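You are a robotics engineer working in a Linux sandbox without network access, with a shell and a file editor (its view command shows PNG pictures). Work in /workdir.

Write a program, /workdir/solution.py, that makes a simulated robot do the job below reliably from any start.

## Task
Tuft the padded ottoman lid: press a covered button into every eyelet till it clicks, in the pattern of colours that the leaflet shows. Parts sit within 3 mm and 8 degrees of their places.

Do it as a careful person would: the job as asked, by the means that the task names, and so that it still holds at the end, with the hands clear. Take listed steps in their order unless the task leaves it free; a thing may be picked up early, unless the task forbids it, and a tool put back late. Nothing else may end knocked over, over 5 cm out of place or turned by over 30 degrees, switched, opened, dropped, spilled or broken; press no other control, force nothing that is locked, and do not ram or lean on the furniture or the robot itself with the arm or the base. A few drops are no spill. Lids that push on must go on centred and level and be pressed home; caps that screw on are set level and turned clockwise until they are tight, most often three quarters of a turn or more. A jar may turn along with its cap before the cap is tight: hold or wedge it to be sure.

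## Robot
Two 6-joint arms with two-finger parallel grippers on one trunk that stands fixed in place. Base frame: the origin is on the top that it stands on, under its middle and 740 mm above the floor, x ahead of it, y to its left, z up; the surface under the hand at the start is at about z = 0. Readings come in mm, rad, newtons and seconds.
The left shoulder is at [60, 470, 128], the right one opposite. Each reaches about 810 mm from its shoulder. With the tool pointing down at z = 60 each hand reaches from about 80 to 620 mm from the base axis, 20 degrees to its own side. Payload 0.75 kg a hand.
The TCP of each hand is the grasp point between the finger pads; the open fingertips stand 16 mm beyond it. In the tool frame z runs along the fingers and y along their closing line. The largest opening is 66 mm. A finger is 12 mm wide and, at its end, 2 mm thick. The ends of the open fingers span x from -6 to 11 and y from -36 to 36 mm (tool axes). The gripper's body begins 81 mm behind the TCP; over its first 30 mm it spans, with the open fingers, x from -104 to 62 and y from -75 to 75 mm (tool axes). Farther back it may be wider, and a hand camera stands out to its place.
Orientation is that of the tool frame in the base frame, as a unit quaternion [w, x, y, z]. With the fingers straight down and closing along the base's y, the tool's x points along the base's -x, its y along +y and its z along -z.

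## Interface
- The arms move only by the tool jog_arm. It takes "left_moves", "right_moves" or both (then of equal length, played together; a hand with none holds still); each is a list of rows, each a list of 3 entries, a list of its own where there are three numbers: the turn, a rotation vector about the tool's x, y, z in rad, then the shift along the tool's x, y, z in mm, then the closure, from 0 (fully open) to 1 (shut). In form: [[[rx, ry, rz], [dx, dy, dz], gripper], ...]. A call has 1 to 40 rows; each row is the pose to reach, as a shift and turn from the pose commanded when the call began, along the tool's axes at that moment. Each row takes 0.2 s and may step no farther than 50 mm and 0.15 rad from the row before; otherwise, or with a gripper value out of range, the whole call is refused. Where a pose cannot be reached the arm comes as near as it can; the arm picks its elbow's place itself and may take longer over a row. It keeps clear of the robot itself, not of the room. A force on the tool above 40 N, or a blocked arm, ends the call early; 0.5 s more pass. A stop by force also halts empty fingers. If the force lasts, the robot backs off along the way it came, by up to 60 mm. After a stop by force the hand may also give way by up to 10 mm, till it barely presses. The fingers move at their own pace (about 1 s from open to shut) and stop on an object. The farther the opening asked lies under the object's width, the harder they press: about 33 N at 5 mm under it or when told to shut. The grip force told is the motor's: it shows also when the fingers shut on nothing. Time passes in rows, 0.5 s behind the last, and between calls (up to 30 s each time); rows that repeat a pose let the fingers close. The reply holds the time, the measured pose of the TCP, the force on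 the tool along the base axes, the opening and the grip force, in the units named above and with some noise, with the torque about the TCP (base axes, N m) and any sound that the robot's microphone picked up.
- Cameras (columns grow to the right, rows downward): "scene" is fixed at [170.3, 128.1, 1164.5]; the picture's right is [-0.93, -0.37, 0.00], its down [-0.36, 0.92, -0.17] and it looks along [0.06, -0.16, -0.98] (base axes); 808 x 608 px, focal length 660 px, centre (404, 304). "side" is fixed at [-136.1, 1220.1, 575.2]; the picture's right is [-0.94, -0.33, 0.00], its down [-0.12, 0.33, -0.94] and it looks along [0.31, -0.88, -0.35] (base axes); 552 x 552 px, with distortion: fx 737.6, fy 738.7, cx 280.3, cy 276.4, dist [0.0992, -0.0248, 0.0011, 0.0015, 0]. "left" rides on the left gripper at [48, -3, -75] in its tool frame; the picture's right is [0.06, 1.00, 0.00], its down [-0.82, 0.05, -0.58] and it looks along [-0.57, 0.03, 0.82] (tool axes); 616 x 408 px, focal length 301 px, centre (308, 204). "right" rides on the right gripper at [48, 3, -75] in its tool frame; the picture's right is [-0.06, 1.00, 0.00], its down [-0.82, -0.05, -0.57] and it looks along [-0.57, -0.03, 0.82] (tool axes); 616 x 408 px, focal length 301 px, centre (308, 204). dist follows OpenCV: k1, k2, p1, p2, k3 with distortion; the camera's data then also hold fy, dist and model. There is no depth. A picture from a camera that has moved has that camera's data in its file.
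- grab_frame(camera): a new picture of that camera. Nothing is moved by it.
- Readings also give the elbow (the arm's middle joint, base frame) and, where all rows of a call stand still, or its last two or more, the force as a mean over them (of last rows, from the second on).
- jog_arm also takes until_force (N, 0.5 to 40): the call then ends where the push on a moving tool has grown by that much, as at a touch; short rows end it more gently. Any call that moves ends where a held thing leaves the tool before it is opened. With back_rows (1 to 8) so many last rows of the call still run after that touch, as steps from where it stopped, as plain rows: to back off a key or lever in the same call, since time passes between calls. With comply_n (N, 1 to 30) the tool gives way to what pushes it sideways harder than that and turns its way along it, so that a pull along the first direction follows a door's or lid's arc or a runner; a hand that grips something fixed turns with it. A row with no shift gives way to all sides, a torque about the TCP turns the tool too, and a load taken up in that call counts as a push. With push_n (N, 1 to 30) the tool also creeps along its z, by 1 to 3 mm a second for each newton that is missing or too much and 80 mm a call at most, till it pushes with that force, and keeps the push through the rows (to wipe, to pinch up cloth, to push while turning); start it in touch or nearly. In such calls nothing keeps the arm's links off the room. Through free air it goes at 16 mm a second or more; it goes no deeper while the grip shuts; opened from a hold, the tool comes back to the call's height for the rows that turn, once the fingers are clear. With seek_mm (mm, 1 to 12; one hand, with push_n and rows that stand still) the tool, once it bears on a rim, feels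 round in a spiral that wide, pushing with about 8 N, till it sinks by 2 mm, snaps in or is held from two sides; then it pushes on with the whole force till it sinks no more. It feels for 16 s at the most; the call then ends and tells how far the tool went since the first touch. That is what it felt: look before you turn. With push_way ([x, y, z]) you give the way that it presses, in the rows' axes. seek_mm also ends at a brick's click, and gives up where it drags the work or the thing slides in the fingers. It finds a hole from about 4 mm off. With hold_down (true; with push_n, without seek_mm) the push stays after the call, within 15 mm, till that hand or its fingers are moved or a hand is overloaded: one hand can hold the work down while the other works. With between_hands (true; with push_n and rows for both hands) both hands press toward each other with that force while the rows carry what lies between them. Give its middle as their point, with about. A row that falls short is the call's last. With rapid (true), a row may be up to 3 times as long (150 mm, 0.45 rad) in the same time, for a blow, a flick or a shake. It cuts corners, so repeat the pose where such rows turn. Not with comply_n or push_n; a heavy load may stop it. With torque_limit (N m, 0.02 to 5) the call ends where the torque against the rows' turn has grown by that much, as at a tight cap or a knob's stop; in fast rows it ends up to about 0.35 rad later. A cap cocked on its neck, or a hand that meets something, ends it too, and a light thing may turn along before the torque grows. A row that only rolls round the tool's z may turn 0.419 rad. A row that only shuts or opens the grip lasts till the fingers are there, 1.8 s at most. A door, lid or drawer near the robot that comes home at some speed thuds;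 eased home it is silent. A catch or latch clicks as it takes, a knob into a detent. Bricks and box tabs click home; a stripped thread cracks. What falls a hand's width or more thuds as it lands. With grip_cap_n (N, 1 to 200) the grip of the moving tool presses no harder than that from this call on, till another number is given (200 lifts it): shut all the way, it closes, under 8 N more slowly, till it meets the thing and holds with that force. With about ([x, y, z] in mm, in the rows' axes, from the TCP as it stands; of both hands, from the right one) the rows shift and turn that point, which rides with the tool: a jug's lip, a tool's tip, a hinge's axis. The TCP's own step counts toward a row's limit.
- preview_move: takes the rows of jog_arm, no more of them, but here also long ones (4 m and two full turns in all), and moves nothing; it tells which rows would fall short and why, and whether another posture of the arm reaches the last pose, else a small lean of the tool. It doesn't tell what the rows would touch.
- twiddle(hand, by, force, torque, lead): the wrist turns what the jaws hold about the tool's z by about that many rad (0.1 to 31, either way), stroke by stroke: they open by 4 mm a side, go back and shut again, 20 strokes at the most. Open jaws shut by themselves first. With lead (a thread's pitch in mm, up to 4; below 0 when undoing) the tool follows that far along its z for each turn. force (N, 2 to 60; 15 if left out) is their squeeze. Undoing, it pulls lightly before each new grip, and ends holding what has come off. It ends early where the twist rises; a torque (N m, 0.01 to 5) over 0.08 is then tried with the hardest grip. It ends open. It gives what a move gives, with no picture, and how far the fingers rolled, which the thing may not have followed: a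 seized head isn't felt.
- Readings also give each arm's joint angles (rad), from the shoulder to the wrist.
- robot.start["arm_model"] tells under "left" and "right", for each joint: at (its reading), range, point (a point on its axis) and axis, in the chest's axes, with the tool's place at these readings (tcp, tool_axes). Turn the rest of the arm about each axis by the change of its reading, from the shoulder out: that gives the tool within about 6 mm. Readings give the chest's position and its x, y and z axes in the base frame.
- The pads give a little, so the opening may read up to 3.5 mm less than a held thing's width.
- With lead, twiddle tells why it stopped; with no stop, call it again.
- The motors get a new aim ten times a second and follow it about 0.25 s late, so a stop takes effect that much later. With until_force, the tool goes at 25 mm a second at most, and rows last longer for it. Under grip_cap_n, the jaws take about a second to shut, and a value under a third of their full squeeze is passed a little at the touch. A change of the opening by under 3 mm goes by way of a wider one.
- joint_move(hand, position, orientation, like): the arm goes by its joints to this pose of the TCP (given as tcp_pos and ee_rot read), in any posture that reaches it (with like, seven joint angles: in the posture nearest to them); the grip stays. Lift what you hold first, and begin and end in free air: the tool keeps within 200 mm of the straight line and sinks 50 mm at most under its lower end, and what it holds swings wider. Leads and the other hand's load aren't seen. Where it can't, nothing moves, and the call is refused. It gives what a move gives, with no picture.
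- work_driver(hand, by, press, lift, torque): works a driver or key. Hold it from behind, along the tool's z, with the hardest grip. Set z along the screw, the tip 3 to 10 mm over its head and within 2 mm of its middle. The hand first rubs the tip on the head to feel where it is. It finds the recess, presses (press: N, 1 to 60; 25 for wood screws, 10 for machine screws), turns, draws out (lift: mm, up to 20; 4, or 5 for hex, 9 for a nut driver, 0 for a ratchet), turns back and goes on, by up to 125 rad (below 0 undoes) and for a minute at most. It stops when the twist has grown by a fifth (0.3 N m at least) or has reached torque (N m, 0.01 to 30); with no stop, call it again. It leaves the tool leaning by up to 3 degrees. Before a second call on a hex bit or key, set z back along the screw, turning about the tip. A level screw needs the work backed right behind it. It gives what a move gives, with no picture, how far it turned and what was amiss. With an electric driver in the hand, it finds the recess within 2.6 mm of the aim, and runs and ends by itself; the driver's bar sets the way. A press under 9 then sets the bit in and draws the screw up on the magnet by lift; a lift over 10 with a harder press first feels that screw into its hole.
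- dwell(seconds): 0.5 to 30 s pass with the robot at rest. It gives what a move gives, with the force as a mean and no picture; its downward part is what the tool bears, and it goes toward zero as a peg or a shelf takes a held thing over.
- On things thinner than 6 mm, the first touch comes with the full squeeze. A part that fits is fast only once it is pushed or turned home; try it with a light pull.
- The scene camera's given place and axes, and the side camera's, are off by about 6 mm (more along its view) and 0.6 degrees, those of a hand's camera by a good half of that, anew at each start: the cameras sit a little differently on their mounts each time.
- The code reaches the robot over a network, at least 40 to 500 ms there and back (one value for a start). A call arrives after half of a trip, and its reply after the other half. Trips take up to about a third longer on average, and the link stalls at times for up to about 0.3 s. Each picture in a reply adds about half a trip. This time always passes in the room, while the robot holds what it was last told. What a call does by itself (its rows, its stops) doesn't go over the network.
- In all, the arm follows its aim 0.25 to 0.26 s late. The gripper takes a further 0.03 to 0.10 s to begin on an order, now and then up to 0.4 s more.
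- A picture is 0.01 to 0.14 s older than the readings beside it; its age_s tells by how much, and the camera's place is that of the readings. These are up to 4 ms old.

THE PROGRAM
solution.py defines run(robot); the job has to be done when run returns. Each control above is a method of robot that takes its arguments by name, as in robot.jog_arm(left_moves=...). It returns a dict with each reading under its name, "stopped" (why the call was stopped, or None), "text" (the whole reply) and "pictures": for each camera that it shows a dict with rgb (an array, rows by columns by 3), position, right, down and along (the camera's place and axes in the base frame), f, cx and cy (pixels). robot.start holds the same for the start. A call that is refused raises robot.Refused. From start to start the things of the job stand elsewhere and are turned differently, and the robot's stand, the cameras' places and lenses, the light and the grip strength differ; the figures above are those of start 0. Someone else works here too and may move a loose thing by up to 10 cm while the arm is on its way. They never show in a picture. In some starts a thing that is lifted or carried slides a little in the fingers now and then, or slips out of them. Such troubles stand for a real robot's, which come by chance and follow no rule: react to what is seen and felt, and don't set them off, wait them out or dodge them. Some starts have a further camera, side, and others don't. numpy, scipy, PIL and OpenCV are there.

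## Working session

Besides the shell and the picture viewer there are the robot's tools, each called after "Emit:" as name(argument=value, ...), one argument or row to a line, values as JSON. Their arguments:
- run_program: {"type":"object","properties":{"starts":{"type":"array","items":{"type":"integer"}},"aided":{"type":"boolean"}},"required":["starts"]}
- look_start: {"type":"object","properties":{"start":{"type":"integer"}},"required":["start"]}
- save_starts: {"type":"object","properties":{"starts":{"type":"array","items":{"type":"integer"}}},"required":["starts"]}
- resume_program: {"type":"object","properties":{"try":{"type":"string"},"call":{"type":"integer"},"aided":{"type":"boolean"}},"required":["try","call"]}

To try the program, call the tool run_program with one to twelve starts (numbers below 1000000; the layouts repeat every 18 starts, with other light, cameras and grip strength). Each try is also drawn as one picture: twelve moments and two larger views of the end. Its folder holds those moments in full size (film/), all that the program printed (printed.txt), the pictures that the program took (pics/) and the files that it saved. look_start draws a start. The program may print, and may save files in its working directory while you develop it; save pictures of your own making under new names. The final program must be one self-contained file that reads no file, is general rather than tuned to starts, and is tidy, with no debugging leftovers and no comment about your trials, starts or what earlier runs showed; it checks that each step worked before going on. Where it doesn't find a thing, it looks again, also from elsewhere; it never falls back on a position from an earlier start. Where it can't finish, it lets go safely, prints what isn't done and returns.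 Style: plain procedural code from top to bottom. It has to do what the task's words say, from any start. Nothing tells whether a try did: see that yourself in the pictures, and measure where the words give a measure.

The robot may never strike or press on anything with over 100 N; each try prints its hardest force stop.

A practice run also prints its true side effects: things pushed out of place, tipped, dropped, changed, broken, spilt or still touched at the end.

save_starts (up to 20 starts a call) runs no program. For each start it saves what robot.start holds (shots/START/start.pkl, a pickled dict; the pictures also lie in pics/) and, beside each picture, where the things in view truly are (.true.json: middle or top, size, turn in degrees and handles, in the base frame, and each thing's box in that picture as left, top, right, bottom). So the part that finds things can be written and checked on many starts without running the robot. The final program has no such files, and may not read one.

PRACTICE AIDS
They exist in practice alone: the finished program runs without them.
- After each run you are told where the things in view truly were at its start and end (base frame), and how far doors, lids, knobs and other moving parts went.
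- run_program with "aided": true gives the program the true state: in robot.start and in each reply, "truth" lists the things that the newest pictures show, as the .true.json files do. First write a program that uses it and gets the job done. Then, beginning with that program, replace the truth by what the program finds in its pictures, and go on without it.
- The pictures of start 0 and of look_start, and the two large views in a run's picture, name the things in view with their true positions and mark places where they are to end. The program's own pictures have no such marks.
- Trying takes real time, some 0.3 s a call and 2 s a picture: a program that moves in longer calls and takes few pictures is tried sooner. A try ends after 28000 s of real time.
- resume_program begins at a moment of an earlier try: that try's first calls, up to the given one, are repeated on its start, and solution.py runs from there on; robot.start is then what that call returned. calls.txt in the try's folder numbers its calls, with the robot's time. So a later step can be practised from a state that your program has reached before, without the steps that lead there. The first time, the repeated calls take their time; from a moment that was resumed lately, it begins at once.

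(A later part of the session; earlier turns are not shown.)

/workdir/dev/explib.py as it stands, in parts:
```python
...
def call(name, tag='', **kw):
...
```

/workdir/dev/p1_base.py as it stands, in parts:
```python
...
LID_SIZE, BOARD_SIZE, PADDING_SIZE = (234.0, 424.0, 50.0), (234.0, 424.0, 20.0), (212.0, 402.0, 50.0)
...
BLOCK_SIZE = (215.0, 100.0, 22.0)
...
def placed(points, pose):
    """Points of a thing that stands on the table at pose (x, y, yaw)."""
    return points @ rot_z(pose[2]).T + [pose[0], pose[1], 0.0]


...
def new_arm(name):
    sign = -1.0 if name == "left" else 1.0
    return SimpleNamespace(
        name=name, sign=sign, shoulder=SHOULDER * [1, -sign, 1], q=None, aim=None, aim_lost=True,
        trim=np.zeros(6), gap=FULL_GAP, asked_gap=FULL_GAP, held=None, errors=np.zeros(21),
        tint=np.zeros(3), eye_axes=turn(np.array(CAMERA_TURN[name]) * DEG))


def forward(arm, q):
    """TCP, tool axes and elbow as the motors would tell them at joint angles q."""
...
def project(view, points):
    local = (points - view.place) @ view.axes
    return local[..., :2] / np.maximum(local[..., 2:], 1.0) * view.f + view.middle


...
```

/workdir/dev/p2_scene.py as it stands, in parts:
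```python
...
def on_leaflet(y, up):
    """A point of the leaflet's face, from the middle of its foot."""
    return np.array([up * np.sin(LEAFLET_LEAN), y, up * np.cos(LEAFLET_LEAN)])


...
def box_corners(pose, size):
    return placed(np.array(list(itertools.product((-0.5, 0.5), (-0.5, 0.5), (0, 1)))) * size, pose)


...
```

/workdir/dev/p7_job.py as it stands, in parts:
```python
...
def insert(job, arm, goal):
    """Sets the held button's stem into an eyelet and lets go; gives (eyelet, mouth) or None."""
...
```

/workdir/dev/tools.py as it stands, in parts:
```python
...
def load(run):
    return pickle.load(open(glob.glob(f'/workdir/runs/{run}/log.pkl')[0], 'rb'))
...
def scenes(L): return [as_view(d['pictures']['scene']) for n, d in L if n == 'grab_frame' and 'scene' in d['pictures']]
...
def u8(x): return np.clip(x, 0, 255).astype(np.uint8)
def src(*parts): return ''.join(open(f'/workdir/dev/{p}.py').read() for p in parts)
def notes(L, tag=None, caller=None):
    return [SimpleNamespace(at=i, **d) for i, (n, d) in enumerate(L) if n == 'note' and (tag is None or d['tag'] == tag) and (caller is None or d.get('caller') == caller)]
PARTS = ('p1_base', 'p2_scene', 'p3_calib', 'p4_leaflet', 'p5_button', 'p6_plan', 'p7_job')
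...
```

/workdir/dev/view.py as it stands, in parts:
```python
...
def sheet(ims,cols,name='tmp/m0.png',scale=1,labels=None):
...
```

View /workdir/tmp/m0.png

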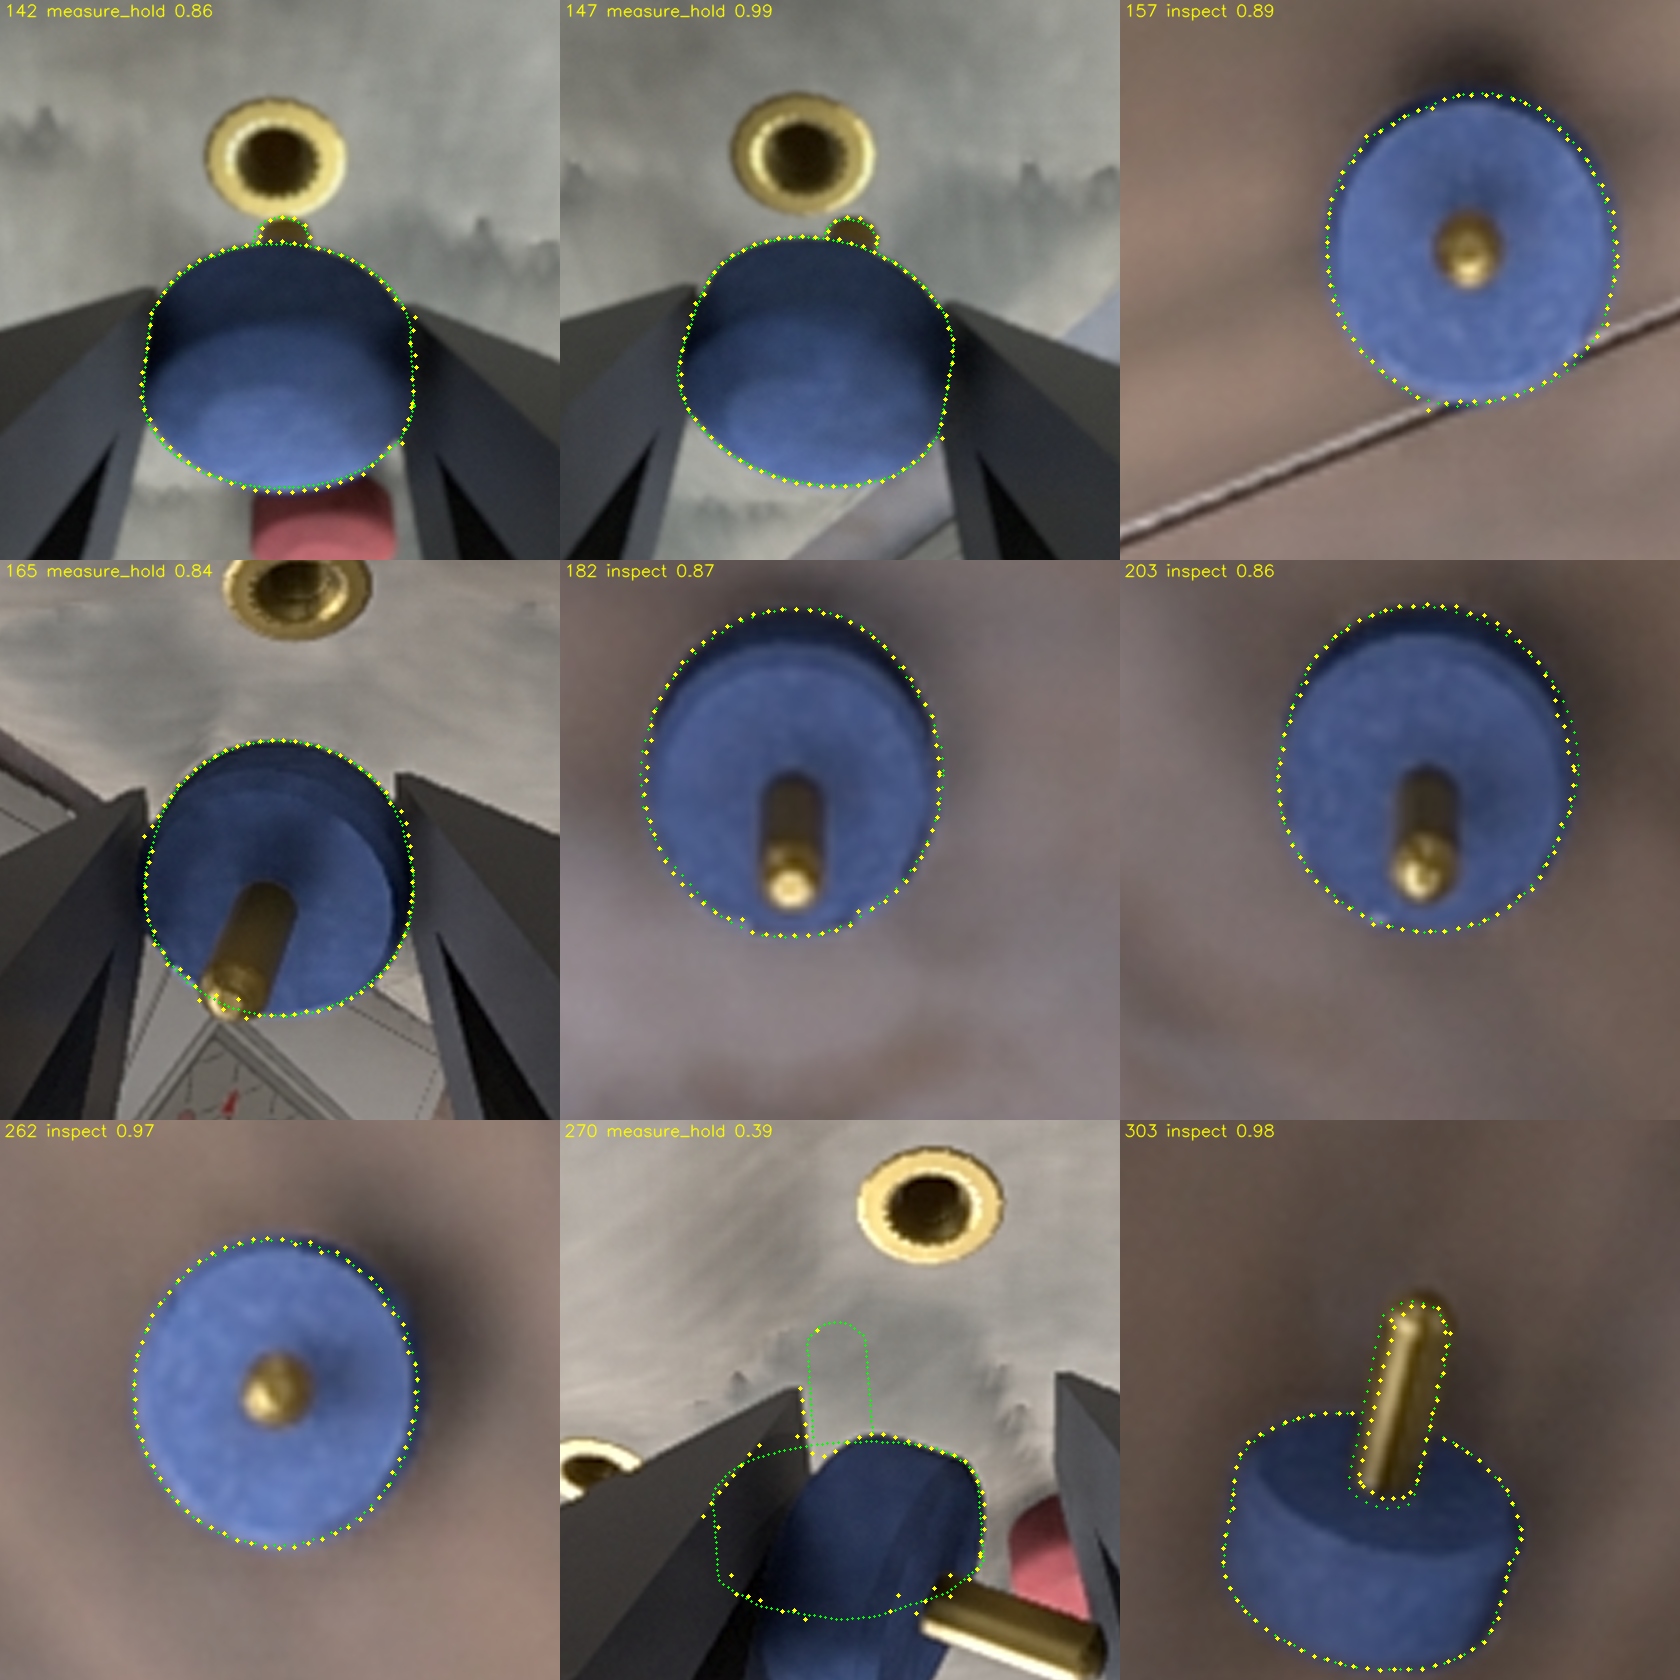

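```bash
cd /workdir && cat > tmp/v8.py <<'E'
import sys; sys.path.insert(0,'/workdir/dev')
from tools import *
exec(src(*PARTS))
L=load(sys.argv[1]); a,b=int(sys.argv[2]),int(sys.argv[3])
for i,(n,d) in enumerate(L):
    if n=='note' and d['tag']=='move' and a<=d['n']<=b:
        m=SimpleNamespace(**d); arm=new_arm(m.arm); r=L[i-1][1] if L[i-1][0]!='note' else {}
        print(m.n,m.arm[0],m.caller,'stopped' if m.stopped else '','goal',forward(arm,m.stops[-1])[0].round(0),'q-goal',((m.q-m.stops[-1])*1000).round(0),'cmd-q',((m.cmd-m.q)*1000).round(0),'F',r.get(m.arm+'_wrist_force'))
    elif n in('joint_move',) and a<=d['n']<=b: print(d['n'],n,d['kw']['hand'],d[d['kw']['hand']+'_tcp_pos'],np.round(d['kw']['position']))
E
python3 tmp/v8.py 011_start13 1 95; python3 - <<'E'
import sys; sys.path.insert(0,'/workdir/dev')
from tools import *
L=load('011_start13')
for n,d in L:
    if n=='jog_arm' and d['n'] in (66,73): print(d['text'])
E
```

```text
1 l follow_route  goal [170. 695. 333.] q-goal [-18.  13.  -8.  17.   3. -13.] cmd-q [ 16. -30.   5. -17.   1.  10.] F [1.7, 4.4, 3.5]
2 joint_move left [170.4, 696.8, 329.6] [170. 695. 333.]
3 r follow_route  goal [ 170. -695.  333.] q-goal [-22.   1.   1.  23.   5. -18.] cmd-q [ 20. -18.  -4. -20.  -1.  15.] F [2.0, -4.3, 3.9]
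4 joint_move right [169.9, -695.2, 331.9] [ 170. -695.  333.]
7 l follow_route  goal [309. 149. 132.] q-goal [ 1.  4.  1. -2. -0.  2.] cmd-q [ -1.  -7. -15.   2.  -4.  -2.] F [-4.5, 4.7, -1.4]
9 l follow_route  goal [271. 129. 203.] q-goal [ 2.  3. -5. -1.  6.  0.] cmd-q [ -0. -30. -10.  -2.  -3.   3.] F [2.3, -1.1, -3.8]
11 l follow_route  goal [222. 105. 160.] q-goal [-2. -0. -6. 11.  5.  2.] cmd-q [  4. -22.   3. -14.  -9.   1.] F [1.4, -7.0, 0.7]
13 l follow_route  goal [332. 132. 191.] q-goal [-3. -0.  2. -1. -4.  1.] cmd-q [  1.  -3. -17.   4.   8.  -4.] F [-7.4, 7.7, -3.5]
15 l follow_route  goal [353. 166. 197.] q-goal [ 2.  5. -4. -4.  2.  1.] cmd-q [ -4. -32.   1.   7.  -6.  -4.] F [7.9, -5.1, 1.7]
17 l follow_route  goal [350. 153. 176.] q-goal [-1. -1.  3.  0.  1.  2.] cmd-q [  3.  -2. -18.  -3.   3.  -5.] F [-4.9, 5.7, -2.3]
19 l follow_route  goal [346.  79. 147.] q-goal [-0. -1.  1.  7.  0. -9.] cmd-q [ -2. -27.  -5.  -4.  -4.  12.] F [4.8, -5.0, -0.1]
22 l follow_route  goal [170. 695. 333.] q-goal [-17.   5. -10.   1.   4. -16.] cmd-q [15. -6.  8.  2. -8. 13.] F [0.0, 0.9, 2.9]
24 r follow_route  goal [317. -45. 132.] q-goal [ -2. -21.  11.  -0.  -3.  -1.] cmd-q [  2. -12. -14.   0.  -0.   1.] F [2.7, 5.8, 1.9]
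26 r follow_route  goal [283. -49. 203.] q-goal [-1.  4.  6.  2.  4. -3.] cmd-q [  3. -35.  -9.  -5.   0.   6.] F [0.9, 0.7, -3.3]
28 r follow_route  goal [240. -23. 165.] q-goal [  3.   7. -15.   8.   8.  -3.] cmd-q [ -1. -35.  11. -11. -13.  -0.] F [1.3, 8.5, 0.8]
30 r follow_route  goal [313. -76. 200.] q-goal [-1.  6. -1.  2.  2.  2.] cmd-q [ -1.  -9. -14.   1.   2.  -5.] F [-6.5, -9.4, -4.5]
32 r follow_route  goal [363. -80. 193.] q-goal [ 2.  0. -3. -4.  3.  4.] cmd-q [ -4. -33.  -0.   7.  -7.  -7.] F [8.3, 8.0, 3.1]
34 r follow_route  goal [357. -68. 178.] q-goal [ 1.  4.  0.  3. -0.  4.] cmd-q [  1.  -7. -15.  -6.   4.  -7.] F [-5.5, -8.1, -2.9]
36 r follow_route  goal [351.   8. 139.] q-goal [ 5.  2.  1. -9. -4. 10.] cmd-q [ -7. -35.  -5.  12.  -0.  -7.] F [5.9, 8.7, 0.6]
39 r follow_route  goal [ 170. -695.  333.] q-goal [  0.   6. -10.   1.   3.  -1.] cmd-q [ 0. -7.  8. -1. -7.  1.] F [-0.3, -0.9, 2.1]
41 r follow_route  goal [ 450. -106.  159.] q-goal [12.  2.  2.  7.  8.  3.] cmd-q [-10.  -4.  -6. -10. -12.  -0.] F [-2.5, -3.7, 0.5]
43 r follow_route  goal [ 425. -147.  179.] q-goal [ 2.  6. -8. -3. -3.  5.] cmd-q [ -4. -33.   4.   6.  -1.  -8.] F [3.8, 6.4, 0.3]
45 r follow_route  goal [ 170. -695.  333.] q-goal [-6. -2.  1.  1. -1. -7.] cmd-q [ 6.  0. -3. -1. -3.  7.] F [0.6, -1.0, 2.9]
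47 r follow_route  goal [ 464. -214.  116.] q-goal [ 10.  -9.  24.  -1. -11.   2.] cmd-q [ -8.   6. -39.  -2.   8.  -5.] F [-8.5, -4.8, -1.5]
49 r follow_route  goal [ 450. -237.   60.] q-goal [-3. -2. -5.  6.  4. -6.] cmd-q [ 3. -1.  3. -9. -8.  9.] F [1.3, 0.3, 3.2]
52 r descend  goal [ 453. -238.   19.] q-goal [-0.  0.  8. -4. -9.  6.] cmd-q [ 0.  1. -8. -4.  4. -1.] F [0.7, 0.9, 2.2]
54 r rise  goal [ 452. -238.   56.] q-goal [ 0.  5.  3. -2. -1. -2.] cmd-q [  2. -29. -16.   0.   4.   1.] F [0.9, 0.2, -4.5]
55 r follow_route  goal [ 338. -122.   91.] q-goal [ 2. -8.  1. -2. -6.  1.] cmd-q [ -0. -12.  -4.  -1.   1.  -4.] F [2.1, 3.6, 0.6]
57 r follow_route  goal [339.  36.  84.] q-goal [ 1.  7. -1. -0.  4. -1.] cmd-q [ -3. -10. -15.   3.  -4.  -2.] F [-4.1, -7.7, -0.1]
60 r descend  goal [339.  35.  59.] q-goal [ 1.  3.  2.  3. -0.  3.] cmd-q [ 1. -6. -9. -2.  3. -2.] F [-2.6, -2.9, 0.6]
62 r rise  goal [336.  36.  84.] q-goal [-2.  5. -6.  9. 13. -7.] cmd-q [  1. -39. -12.  -2.  -2.   2.] F [0.7, 0.4, -4.4]
66 r descend stopped goal [343.  39.  61.] q-goal [  3. -24. -20. -10.  -8.   4.] cmd-q [ -1.   2. -24.  32.  74. -34.] F [-0.6, 1.1, 2.9]
67 r descend  goal [343.  39.  61.] q-goal [  1. -18.  10. -24. -72.  22.] cmd-q [  0.  20. -12.  26.  73. -25.] F [-1.2, 0.4, 7.4]
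68 r descend  goal [343.  39.  55.] q-goal [  0. -18.   4. -24. -71.  20.] cmd-q [  0.  20.  -5.  26.  72. -24.] F [-1.1, -3.2, 7.8]
69 r descend  goal [343.  39.  49.] q-goal [  1. -19.  -3. -26. -78.  19.] cmd-q [ -0.  21.   2.  28.  79. -22.] F [-0.7, -1.7, 11.2]
70 r rise  goal [348.  54. 109.] q-goal [  0. -17.  30. -23. -70.  31.] cmd-q [ -2. -12. -44.  31.  79. -41.] F [0.4, 1.2, -4.0]
71 r follow_route  goal [ 170. -695.  333.] q-goal [ -83.   -1.  159.   58. -111.  -73.] cmd-q [  83.   -1. -162.  -59.  107.   73.] F [0.4, -1.0, 2.5]
73 r follow_route  goal [ 170. -695.  333.] q-goal [ -69.   12.  160.   58. -107.  -60.] cmd-q [  71.  -20. -175.  -61.  111.   63.] F [1.1, -1.1, -3.3]
74 r follow_route  goal [ 170. -695.  333.] q-goal [-77.   3. 153.  62. -99. -66.] cmd-q [  79.  -19. -167.  -65.  103.   69.] F [0.4, -0.6, -3.0]
75 r follow_route  goal [ 170. -695.  333.] q-goal [ -65.   10.  156.   62. -110.  -53.] cmd-q [  67.  -24. -170.  -65.  114.   56.] F [-0.3, -1.0, -2.3]
78 r follow_route  goal [154. 110. 112.] q-goal [ 13. -34.  57. -14. -88. -16.] cmd-q [-11.  30. -73.  17.  84.  19.] F [-3.2, -10.4, -0.4]
80 r follow_route  goal [140.  98. 134.] q-goal [  8. -47.  65. -29. -86.  10.] cmd-q [ -6.  11. -69.  26.  90. -13.] F [1.5, 8.1, -0.2]
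82 r follow_route  goal [ 170. -695.  333.] q-goal [ -72.    7.  150.   66. -105.  -58.] cmd-q [  72.   -8. -164.  -66.  101.   58.] F [-1.6, 3.4, -4.1]
86 r follow_route  goal [313.  32. 148.] q-goal [  8. -63.  86.  -4. -95.  18.] cmd-q [  -6.   60. -101.    1.   91.  -21.] F [-3.8, -10.5, -1.5]
88 r follow_route  goal [325.  16. 173.] q-goal [ -1. -46.  86.   3. -99.  -5.] cmd-q [  -1.   43. -101.    0.  103.    8.] F [-2.5, -4.1, -2.2]
90 r follow_route  goal [ 170. -695.  333.] q-goal [ -62.    6.  147.   59. -103.  -52.] cmd-q [  60.  -23. -149.  -59.  107.   49.] F [2.1, -4.5, 2.9]
92 r follow_route  goal [ 170. -695.  333.] q-goal [-72.   9. 143.  63. -98. -56.] cmd-q [  74.  -26. -157.  -66.  102.   59.] F [-0.3, -0.6, -3.3]
93 r follow_route  goal [ 170. -695.  333.] q-goal [ -67.    4.  154.   60. -106.  -51.] cmd-q [  69.  -21. -168.  -63.  110.   54.] F [-0.6, -0.8, -3.2]
94 r follow_route  goal [ 170. -695.  333.] q-goal [ -61.    6.  158.   60. -109.  -42.] cmd-q [  63.  -23. -173.  -63.  113.   45.] F [0.5, 0.3, -3.4]
time_s: 163.2
left_tcp_pos: [166.8, 699.5, 331.2]
left_ee_rot: [-0.001, -0.531, 0.848, -0.004]
left_wrist_force: [-0.1, 0.0, -0.3]
left_moment: [-0.05, 0.0, 0.0]
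left_finger_gap: 66.1
left_gripper_force: 0.1
left_joint angles: [-1.138, -0.291, 0.0, 1.527, 0.005, 1.911, -0.019]
left_elbow: [47.1, 443.6, 429.3]
right_tcp_pos: [346.1, 46.8, 83.8]
right_ee_rot: [0.256, -0.332, 0.901, 0.108]
right_wrist_force: [-0.6, 1.1, 2.9]
right_moment: [0.05, 0.04, -0.02]
right_finger_gap: 0.0
right_gripper_force: 17.7
right_joint angles: [1.131, 0.55, 0.0, 1.36, -0.3, 0.724, 0.599]
right_elbow: [148.6, -284.1, 352.1]
right joints allow a turn about the tool's z of: [2.443, -3.665]
chest position: [0.1, 0.0, 127.9]
chest axes: [[1.0, 0.0, 0.0001], [0.0, 1.0, 0.0], [-0.0001, 0.0, 1.0]]
stopped in row 11 (right hand): the force on the tool changed by as much as was asked; the commanded pose now lies on the row's line, as far along as the tool got
time_s: 185.9
left_tcp_pos: [166.8, 699.5, 331.2]
left_ee_rot: [-0.001, -0.531, 0.848, -0.004]
left_wrist_force: [-0.2, 0.6, 0.2]
left_moment: [-0.02, -0.05, -0.01]
left_finger_gap: 66.1
left_gripper_force: 0.2
left_joint angles: [-1.138, -0.291, 0.0, 1.527, 0.005, 1.911, -0.019]
left_elbow: [47.1, 443.6, 429.3]
right_tcp_pos: [165.9, -701.3, 284.1]
right_ee_rot: [-0.01, 0.528, 0.848, 0.042]
right_wrist_force: [1.1, -1.1, -3.3]
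right_moment: [-0.07, -0.09, 0.02]
right_finger_gap: 0.0
right_gripper_force: 17.1
right_joint angles: [-1.185, -0.288, 0.0, 1.689, 0.058, 1.806, -0.061]
right_elbow: [51.2, -445.1, 433.9]
right joints allow a turn about the tool's z of: [2.967, -2.967]
chest position: [0.1, 0.0, 127.9]
chest axes: [[1.0, 0.0, 0.0], [0.0, 1.0, 0.0], [0.0, 0.0, 1.0]]
```

```bash
cd /workdir && python3 tmp/v8.py 011_start1 145 182; grep -v "line_up" runs/011_start1/trace.txt | grep -v "!! [a-z_ ]* stops so far: [0-9], the hardest at [0-9]* N$" | cut -c1-200 | awk '$1>326' | head -220
```

```text
146 l follow_route  goal [392. -22.  85.] q-goal [-3. -0.  5. -2.  3.  0.] cmd-q [  5.  -3. -21.   4.  -7.  -3.] F [-5.6, 8.2, -0.3]
148 l follow_route  goal [ 98. 116.  49.] q-goal [-5.  1.  4. -2. -0.  0.] cmd-q [  7.  -3. -17.   5.  -3.  -3.] F [-1.0, 5.9, 0.6]
150 l descend  goal [ 99. 118.  20.] q-goal [ 2. -0. -2.  0. -2. -2.] cmd-q [ 2. -3. -2.  1. -1. -2.] F [0.5, -1.3, 2.6]
152 l rise  goal [ 98. 117.  58.] q-goal [ 4.  2.  1. -1.  0. -1.] cmd-q [  1. -31. -17.   3.   4.   4.] F [0.2, 0.0, -3.7]
154 l follow_route  goal [170. 695. 333.] q-goal [-5. -2. -7. -1.  6.  1.] cmd-q [  7.   1.   4.  -2. -10.   2.] F [0.5, 0.6, 2.3]
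156 r follow_route  goal [122.  83. 105.] q-goal [ 3.  2.  5. -3. -4. -3.] cmd-q [ -1.  -5. -20.   6.  -0.   6.] F [-1.6, -10.9, -0.4]
158 r follow_route  goal [90. 96. 55.] q-goal [-0.  7.  3. -5. -2. -1.] cmd-q [  2. -10. -18.   2.   7.  -2.] F [-0.3, -3.9, 0.9]
161 r descend  goal [92. 98. 21.] q-goal [-1.  1.  7.  1. -1.  4.] cmd-q [  5.  -8. -18.   6.   6.  -2.] F [-0.4, -11.6, -0.2]
163 r rise  goal [91. 96. 57.] q-goal [-0. -7. 12. -1. -4.  3.] cmd-q [  3. -34. -35.   5.  16.  -4.] F [0.7, 3.6, -4.5]
164 r follow_route  goal [387. -25.  92.] q-goal [-5. -0. 10. -9. -8.  3.] cmd-q [  7.  -3. -26.  12.   4.  -6.] F [-3.9, -4.4, -0.3]
166 r follow_route  goal [272. -98.  90.] q-goal [-0.  5. -3. -5.  1.  4.] cmd-q [  2.  -7. -12.   2.   3.  -1.] F [-3.1, -6.1, -1.0]
169 r follow_route  goal [ 170. -695.  333.] q-goal [-6. -3. -2.  2. -1. -2.] cmd-q [  4. -14.  -0.   1.   5.   5.] F [1.6, -3.7, 3.5]
172 r follow_route  goal [ 536. -423.   49.] q-goal [ 3.  1. -5. -6. -3.  3.] cmd-q [-1. -4. -8.  9. -1. -6.] F [-6.8, 0.7, 0.5]
174 r descend  goal [ 537. -423.   19.] q-goal [-2.  3. -6. -0.  5.  0.] cmd-q [-0. -7.  8.  6. -6. -6.] F [1.0, -1.2, 2.4]
176 r rise  goal [ 538. -424.   58.] q-goal [ 0.  6. -5. -4.  4. -3.] cmd-q [ -2. -40.  -4.   9.   2.   3.] F [1.2, 0.8, -3.0]
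178 r follow_route  goal [ 170. -695.  333.] q-goal [-4. -4. -5. -0.  1.  0.] cmd-q [  2. -13.   2.  -3.   3.   3.] F [1.9, -3.6, 3.0]
180 r follow_route stopped goal [ 563. -398.  105.] q-goal [-36. -41.  34.  -6.  -3.  27.] cmd-q [0. 0. 0. 0. 0. 0.] F [1.8, 0.9, 4.5]
181 r follow_route  goal [ 515. -405.  135.] q-goal [ -4. -20.  -6.   6.   2. -12.] cmd-q [ 6. -9.  3. -3. -6.  9.] F [7.7, 2.1, 0.4]
 328  867 pick True right [ 1.  0. 12.] s30 y0.00 gap 46 cost 1.3 direct True -> 24.4
 330  871 measure_hold True [0.3 0.1 8.3] s30 y-0.01
 330  871 hover 2 [ 0.1 -0.5  1.2]
 333  878 descend 1.7 [0.6 0.9]
 339  887    !! move descend stops so far: 2, the hardest at 48 N | stopped in row 9 (right hand): the force on the tool changed by as much as was asked; the commanded pose now li
 339  887 descend 7.0 [-1.5 -0.5]
 340  889 press True
 343  896 ---- work_on blue [ 200. -464.   22.] score 0.87 loose 8 seated 5
 345  902 inspect True right blue [ 198.1 -463.3   18.9] t0 y180
 350  915 descend -0.2 [-0.2  0.7]
 352  918 pick True right [ 1.  0. 12.] s30 y0.00 gap 46 cost 2.5 direct True -> 24.3
 354  923 measure_hold True [ 0.8  0.1 10.4] s31 y-0.01
 354  923 hover 1 [-0.2 -0.1  0.6]
 356  927 descend -0.2 [-1.   0.9]
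 362  937    !! move descend stops so far: 2, the hardest at 48 N | stopped in row 9 (right hand): the force on the tool changed by as much as was asked; the commanded pose now li
 362  937 descend 7.2 [0.5 0.4]
 363  938 press True
 367  948 ---- work_on blue [ 154. -384.   22.] score 0.86 loose 7 seated 6
 369  954 inspect True right blue [ 153.5 -382.2   18.8] t0 y1
 371  961    !! move follow_route right hand out of reach, approached as far as the arm can: row 2 (row 2: the arm would meet the robot's body; short by 4.0 mm and 0.122 rad) | stops s
 371  961 travel False
 371  961 pick False right [ 1.  0. 12.] s38 y0.00 gap 46 cost 3.7 direct True -> 46.0
 375  971 ---- work_on blue [ 154. -384.   22.] score 0.86 loose 7 seated 6
 377  977 inspect True right blue [ 151.3 -383.7   12.6] t2 y178
 378  980    !! move follow_route right hand out of reach, approached as far as the arm can: row 4 (row 4: the arm would meet the robot's body; short by 8.0 mm and 0.017 rad) | stops s
 378  980 travel False
 378  980 pick False right [ 1.  0. 12.] s-15 y-0.00 gap 46 cost 7.2 direct True -> 46.2
 381  984 ---- work_on white [524. 280.  22.] score 1.51 loose 7 seated 6
 383  994 inspect True left white [520.2 278.5  23.4] t1 y180
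 388 1012 descend -0.5 [ 0.1 -0.1]
 390 1016 pick True left [ 1.  0. 12.] s23 y0.00 gap 46 cost 0.8 direct True -> 24.4
 392 1021 measure_hold False [ 1.  0. 12.] s23 y0.00
 392 1021 hover None
 392 1021 plan_lay_down True
 394 1029 measure_hold True [ 1.9 -0.5 11. ] s23 y0.01
 395 1033 descend 3.5 [ 2.7 -4.1]
 400 1044 ---- work_on white [362. 380.  22.] score 1.40 loose 7 seated 6
 402 1052 inspect True left white [358.  378.7  21.4] t0 y2
 406 1061 descend 0.4 [0.6 1.5]
 408 1064 pick True left [ 1.  0. 12.] s23 y0.00 gap 46 cost 0.7 direct True -> 24.4
 410 1067 measure_hold False [ 1.  0. 12.] s23 y0.00
 410 1067 hover None
 410 1067 plan_lay_down True
 412 1074 measure_hold True [-1.  -0.9  9.9] s21 y0.11
 413 1078 descend 2.4 [ 1.5 -2.9]
 418 1089 ---- work_on white [ 356. -468.   22.] score 1.39 loose 7 seated 6
 420 1094 inspect True right white [ 353.2 -467.9   18.7] t0 y-180
 425 1105 descend -0.6 [-0.   0.5]
 427 1108 pick True right [ 1.  0. 12.] s23 y0.00 gap 46 cost 0.6 direct True -> 24.2
 429 1112 measure_hold True [ 0.7 -0.   9.7] s23 y0.01
 429 1112 hover 0 [-0.9 -0.5  0.5]
 431 1117 descend 0.5 [0.1 0.5]
 437 1126    !! move descend stops so far: 2, the hardest at 48 N | stopped in row 9 (right hand): the force on the tool changed by as much as was asked; the commanded pose now li
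 437 1126 descend 6.8 [0.2 0.7]
 438 1128 press True
 442 1136 ---- work_on white [ 98. 146.  22.] score 1.36 loose 6 seated 7
 444 1146 inspect True right white [ 96.4 148.   13.5] t59 y107
 450 1168 descend 1.6 [-1.3 -1. ]
 452 1172 pick True left [ 1.  0. 12.] s30 y0.00 gap 46 cost 0.8 direct True -> 24.3
 453 1177 travel False
 453 1177 hover None
 453 1177 plan_lay_down True
 455 1185 measure_hold True [-1.  -0.1 13.7] s29 y-0.08
 456 1188 descend 3.4 [ 1.5 -4.4]
 460 1198 ---- work_on white [214. 348.  22.] score 1.34 loose 6 seated 7
 462 1208 inspect True left white [210.2 346.1  17.9] t1 y0
 466 1218 descend 0.1 [0.1 0.3]
 468 1221 pick True left [ 1.  0. 12.] s23 y0.00 gap 46 cost 0.8 direct True -> 24.0
 470 1224 measure_hold True [ 0.9 -0.6  9.9] s22 y0.00
 470 1224 hover 3 [-1.3  0.7 -0.1]
 472 1229 descend 1.4 [-0.7 -0.7]
 478 1239    !! move descend stops so far: 2, the hardest at 48 N | stopped in row 9 (left hand): the force on the tool changed by as much as was asked; the commanded pose now lie
 478 1239 descend 8.7 [ 0.5 -1.3]
 479 1240 press True
 483 1250 ---- work_on white [140.  58.  22.] score 1.28 loose 5 seated 8
 485 1261 inspect True right white [134.9  57.8  13.1] t93 y111
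 486 1270 travel False
 486 1270 pick False left [ 1.  0. 12.] s60 y0.00 gap 46 cost 17.7 direct False -> 0.0
 487 1270 ---- work_on white [140.  58.  22.] score 1.28 loose 5 seated 8
 490 1281 inspect True right white [136.7  58.2  13.2] t95 y113
 495 1295 descend -0.2 [-1.2  0.6]
 497 1298 pick True right [ 1.  0. 12.] s60 y0.00 gap 46 cost 18.4 direct False -> 24.4
 497 1298 plan_lay_down True
 500 1310 measure_hold True [ 1.1 -0.2 11.8] s61 y0.05
 501 1314 descend 0.6 [-0.2  0.2]
 506 1324 ---- work_on white [ 138. -134.   22.] score 1.33 loose 5 seated 8
 509 1334 inspect True right white [ 135.2 -133.    13.5] t58 y-91
 514 1343 descend -0.5 [-0.2 -0.5]
 516 1346 pick True right [ 1.  0. 12.] s23 y0.00 gap 46 cost 0.7 direct True -> 24.2
 518 1351 measure_hold False [ 1.  0. 12.] s23 y0.00
 518 1351 hover None
 518 1351 plan_lay_down True
 521 1362 measure_hold True [ 0.4 -0.2 11.8] s19 y0.07
 522 1366 descend -0.4 [-1.4  0.2]
 526 1372 ---- work_on white [  48. -148.   22.] score 1.24 loose 5 seated 8
 528 1381 inspect True right white [  48.9 -147.5   18.6] t1 y179
 534 1394 descend -1.5 [-0.8 -2.7]
 536 1397 pick True right [ 1.  0. 12.] s23 y0.00 gap 46 cost 0.5 direct True -> 24.6
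 538 1401 measure_hold True [-0.4  0.1  9.5] s24 y-0.03
 538 1401 hover 5 [-0.7 -0.6 -0.2]
 540 1406 descend 5.5 [0.9 3.2]
 541 1408 hover None
 541 1408 plan_lay_down True
 543 1415 measure_hold True [-1.2  0.3 10.2] s29 y-0.05
 544 1419 descend 0.1 [-0.2  0.2]
 549 1428 ---- work_on white [124. -98.  22.] score 1.31 loose 5 seated 8
 551 1436 inspect True right white [121.3 -97.4  13.5] t59 y-107
 555 1444 descend -0.1 [-0.6  0.2]
 557 1447 pick True right [ 1.  0. 12.] s30 y0.00 gap 46 cost 0.9 direct True -> 24.1
 559 1452 measure_hold True [-0.1 -0.2 12.8] s27 y0.05
 559 1452 hover 12 [ 0.9 -0.9 -0. ]
 561 1457 descend 6.0 [0.7 2.2]
 564 1460 measure_hold True [ 0.6  0.  11.4] s30 y0.05
 564 1460 hover 12 [1.9 0.7 0.2]
 566 1465 descend 7.3 [1.3 2.2]
 569 1468 measure_hold True [-0.  -0.1 11.2] s42 y0.06
 569 1468 hover None
 569 1468 plan_lay_down True
 571 1476 measure_hold True [ 0.5  0.  10.6] s40 y0.05
 572 1480 descend 0.3 [-0.7  0.2]
 576 1488 ---- work_on white [  90. -144.   22.] score 1.36 loose 5 seated 8
 578 1497 inspect True right white [  88.  -143.3   13.5] t58 y-133
 582 1504 descend -0.3 [-0.8  0.2]
 584 1507 pick True right [ 1.  0. 12.] s23 y0.00 gap 46 cost 0.7 direct True -> 24.5
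 586 1511 measure_hold True [ 0.5 -0.1 10.3] s22 y0.00
 586 1511 hover 5 [-0.6 -1.1  0.4]
 588 1516 descend 0.6 [0.3 1.1]
 594 1525    !! move descend stops so far: 2, the hardest at 48 N | stopped in row 9 (right hand): the force on the tool changed by as much as was asked; the commanded pose now li
 594 1525 descend 7.1 [ 0.4 -0.9]
 595 1526 press True
 598 1533 ---- work_on white [168. 222.  22.] score 1.22 loose 4 seated 9
 601 1544 inspect True left white [165.6 222.6  18.3] t1 y2
 605 1554 descend -0.3 [0.5 0.3]
 607 1557 pick True left [ 1.  0. 12.] s23 y0.00 gap 46 cost 0.5 direct True -> 24.2
 609 1560 measure_hold True [-6.5 -1.3 13.7] s44 y0.03
 609 1560 hover None
 609 1560 plan_lay_down True
 611 1568 measure_hold True [-6.4  0.6 14. ] s43 y-0.06
 612 1571 descend 0.3 [1.  0.7]
 615 1574 ---- work_on white [100. 136.  22.] score 1.20 loose 4 seated 9
 620 1595 inspect True right white [ 97.4 138.7  13.3] t96 y137
 627 1619 descend -0.5 [-0.2 -0.1]
 629 1622 pick True left [ 1.  0. 12.] s68 y0.00 gap 46 cost 18.2 direct False -> 24.5
 629 1622 plan_lay_down True
 631 1629 measure_hold True [ 3.  -0.5  8.7] s71 y0.01
 632 1633 descend 0.2 [ 0.4 -0.2]
 636 1643 ---- work_on white [380. 398.  22.] score 1.48 loose 4 seated 9
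 638 1652 inspect True left white [374.8 397.9  13.6] t57 y149
 642 1658 descend 0.6 [0.5 0.3]
 644 1661 pick True left [ 1.  0. 12.] s30 y0.00 gap 46 cost 0.7 direct True -> 24.3
 646 1666 measure_hold True [ 1.8 -0.3 11.6] s31 y-0.05
 646 1666 hover 12 [-0.5  0.7  1.2]
 649 1674 descend 2.3 [ 0.4 -1.8]
 655 1683 descend 8.5 [ 2.6 -1.5]
 656 1685 press True
 659 1692 ---- work_on white [446. 386.  22.] score 1.42 loose 3 seated 10
 662 1703 inspect True left white [440.8 388.3  13.2] t95 y121
 666 1711 descend -0.8 [-1.4 -0.1]
 668 1714 pick True left [ 1.  0. 12.] s68 y0.00 gap 46 cost 18.2 direct False -> 24.4
 668 1714 plan_lay_down True
 670 1722 measure_hold True [ 1.4 -0.6  9.6] s72 y0.04
 671 1726 descend 0.1 [-0.1 -0.6]
 676 1737 ---- work_on white [126.  76.  22.] score 1.40 loose 3 seated 10
 678 1747 inspect True right white [124.1  76.8  13.6] t59 y106
 685 1771 descend 0.6 [0.2 0. ]
 687 1774 pick True left [ 1.  0. 12.] s30 y0.00 gap 46 cost 0.8 direct True -> 24.5
 689 1779 measure_hold True [-0.5 -0.4 12.3] s28 y-0.01
 689 1779 hover 7 [-0.1 -0.7  0.1]
 691 1784 descend 3.6 [1.7 0.7]
 694 1787 measure_hold True [ 0.  0. 13.] s28 y-0.14
 694 1787 hover 7 [-0.2 -0.9  0.1]
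 696 1792 descend 6.7 [ 1.4 -2. ]
 699 1794 measure_hold True [-0.3 -0.  12.7] s33 y-0.10
 699 1794 hover 7 [ 0.2 -1.   0.1]
 702 1802 descend 1.0 [ 1.1 -0.9]
 708 1811 descend 8.5 [ 1.1 -3.6]
 709 1812 press True
 712 1821 ---- work_on white [ 544. -424.   22.] score 0.98 loose 2 seated 11
 714 1828 inspect True right white [ 542.3 -422.8   13.2] t94 y126
 715 1833    !! move follow_route stops so far: 3, the hardest at 49 N | stopped in row 15 (right hand): the force on the tool passed its limit at 49 N (the readings are from after the
 715 1833 travel False
 715 1833 pick False right [ 1.   0.  14.5] s45 y0.00 gap 46 cost 8.8 direct True -> 45.8
 718 1838 ---- work_on white [ 544. -424.   22.] score 0.98 loose 2 seated 11
 720 1845 inspect True right white [ 543.4 -423.5   13.4] t101 y131
 721 1848    !! move follow_route stops so far: 4, the hardest at 49 N | stopped in row 9 (right hand): the force on the tool passed its limit at 40 N (the readings are from after the 
 721 1848 travel False
 721 1848 pick False right [ 1.  0. 12.] s68 y0.00 gap 46 cost 18.4 direct False -> 45.5
 724 1854 ---- work_on white [ 544. -424.   22.] score 0.98 loose 2 seated 11
 727 1865 inspect True right white [ 540.9 -422.5   13.2] t94 y130
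 733 1882 descend -1.1 [ 0.6 -1.1]
 735 1885 pick True right [ 1.  0. 12.] s45 y0.00 gap 46 cost 11.6 direct True -> 24.2
 737 1892 measure_hold True [ 2.  -0.5 12.7] s64 y0.03
 737 1892 hover None
 737 1892 plan_lay_down True
 740 1904 measure_hold True [ 3.6 -0.  10.8] s45 y-0.01
 741 1908 descend 0.1 [1.2 0.4]
 746 1917 ---- work_on white [ 136. -172.   22.] score 1.23 loose 2 seated 11
 749 1926 inspect True right white [ 133.3 -169.8   13.1] t93 y-113
 753 1934 descend -0.7 [-1.3  0.2]
 755 1937 pick True right [ 1.  0. 12.] s60 y0.00 gap 46 cost 17.7 direct False -> 24.4
 755 1937 plan_lay_down True
 757 1945 measure_hold True [ 0.5 -0.3 13.5] s62 y0.04
 758 1948 descend 0.5 [-0.2  1. ]
 763 1960 ---- work_on white [  96. -150.   22.] score 1.06 loose 2 seated 11
 766 1971 inspect True right white [  91.  -148.2   14.3] t55 y-14
 770 1980 descend 0.8 [-1.2  0.1]
 772 1983 pick True right [ 1.  0. 12.] s23 y0.00 gap 46 cost 0.6 direct True -> 24.5
 775 1991 measure_hold True [ 2.1  0.1 11.1] s26 y-0.03
 775 1991 hover 9 [-0.5 -1.1 -0.2]
 777 1996 descend 1.9 [1.1 2. ]
 783 2005 descend 7.2 [2.7 2.3]
 784 2007 press True
 786 2012 ---- work_on blue [ 154. -384.   22.] score 0.87 loose 1 seated 12
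 788 2018 inspect True right blue [ 153.1 -382.4   18.9] t0 y-159
 789 2023    !! move follow_route right hand out of reach, approached as far as the arm can: row 15 (row 15: the arm would meet the robot's body; short by 2.0 mm and 0.157 rad) | stops
 789 2023 travel False
 789 2023 pick False right [ 1.  0. 12.] s30 y0.00 gap 46 cost 5.3 direct True -> 46.5
 793 2031 ---- work_on blue [ 154. -384.   22.] score 0.87 loose 1 seated 12
 796 2040 inspect True right blue [ 153.4 -383.1   17.7] t1 y-176
 797 2046    !! move follow_route right hand out of reach, approached as far as the arm can: row 18 (row 18: the arm would meet the robot's body; short by 5.0 mm and 0.07 rad) | stops 
```

```bash
cd /workdir && cat > tmp/v9.py <<'E'
# survey pictures with the found things drawn: v9.py RUN call...
import sys; sys.path.insert(0,'/workdir/dev')
from tools import *
exec(src(*PARTS))
L=load(sys.argv[1]); S=scenes(L); N=notes(L,'survey'); ims=[]; lab=[]
for n in map(int,sys.argv[2:]):
    k=max(i for i,s in enumerate(N) if s.n<=n); v=S[k]; job=N[k].job
    if job.scene is not None: v.place,v.axes=job.scene
    im=cv2.resize(u8(255*(v.rgb/255)**.8),None,fx=1.6,fy=1.6,interpolation=cv2.INTER_CUBIC)
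    def P(p): return np.round((project(v,p)+.5)*1.6-.5).astype(np.int32)
    for pose,size,col in [(job.lid,LID_SIZE,(0,255,0))]+[(b,BLOCK_SIZE,(255,255,0)) for b in job.blocks]+[(p,s,(255,0,255)) for p,s in job.clutter]:
        cv2.polylines(im,[cv2.convexHull(P(box_corners(pose,np.array(size))[0::2]))],True,col,1)
    cv2.polylines(im,[P(placed(np.array([on_leaflet(-210,0),on_leaflet(210,0),on_leaflet(210,300),on_leaflet(-210,300)]),job.leaflet))],True,(0,255,255),1)
    for b in job.loose:
        cv2.circle(im,tuple(P(b.centre).tolist()),16,(0,255,0),1); cv2.putText(im,'%s%.1f'%(b.colour[0],b.score),tuple((P(b.centre)+[14,-8]).tolist()),0,.45,(0,255,0),1)
    ims.append(im); lab.append(str(N[k].n)); print(N[k].n,[(np.round(p),s) for p,s in job.clutter])
sheet(ims,1 if len(ims)<3 else 2,'tmp/m0.png',1 if len(ims)<3 else .75,lab)
E
python3 tmp/v9.py 011_start1 179
```

```text
179 [(array([  2., 621.,   0.]), array([10., 14., 25.])), (array([257., 430.,   0.]), array([28., 28., 25.])), (array([333., 430.,   0.]), array([30., 28., 25.])), (array([265., 647.,   0.]), array([196., 278., 270.])), (array([579., 602.,   0.]), array([114., 334., 270.]))]
```

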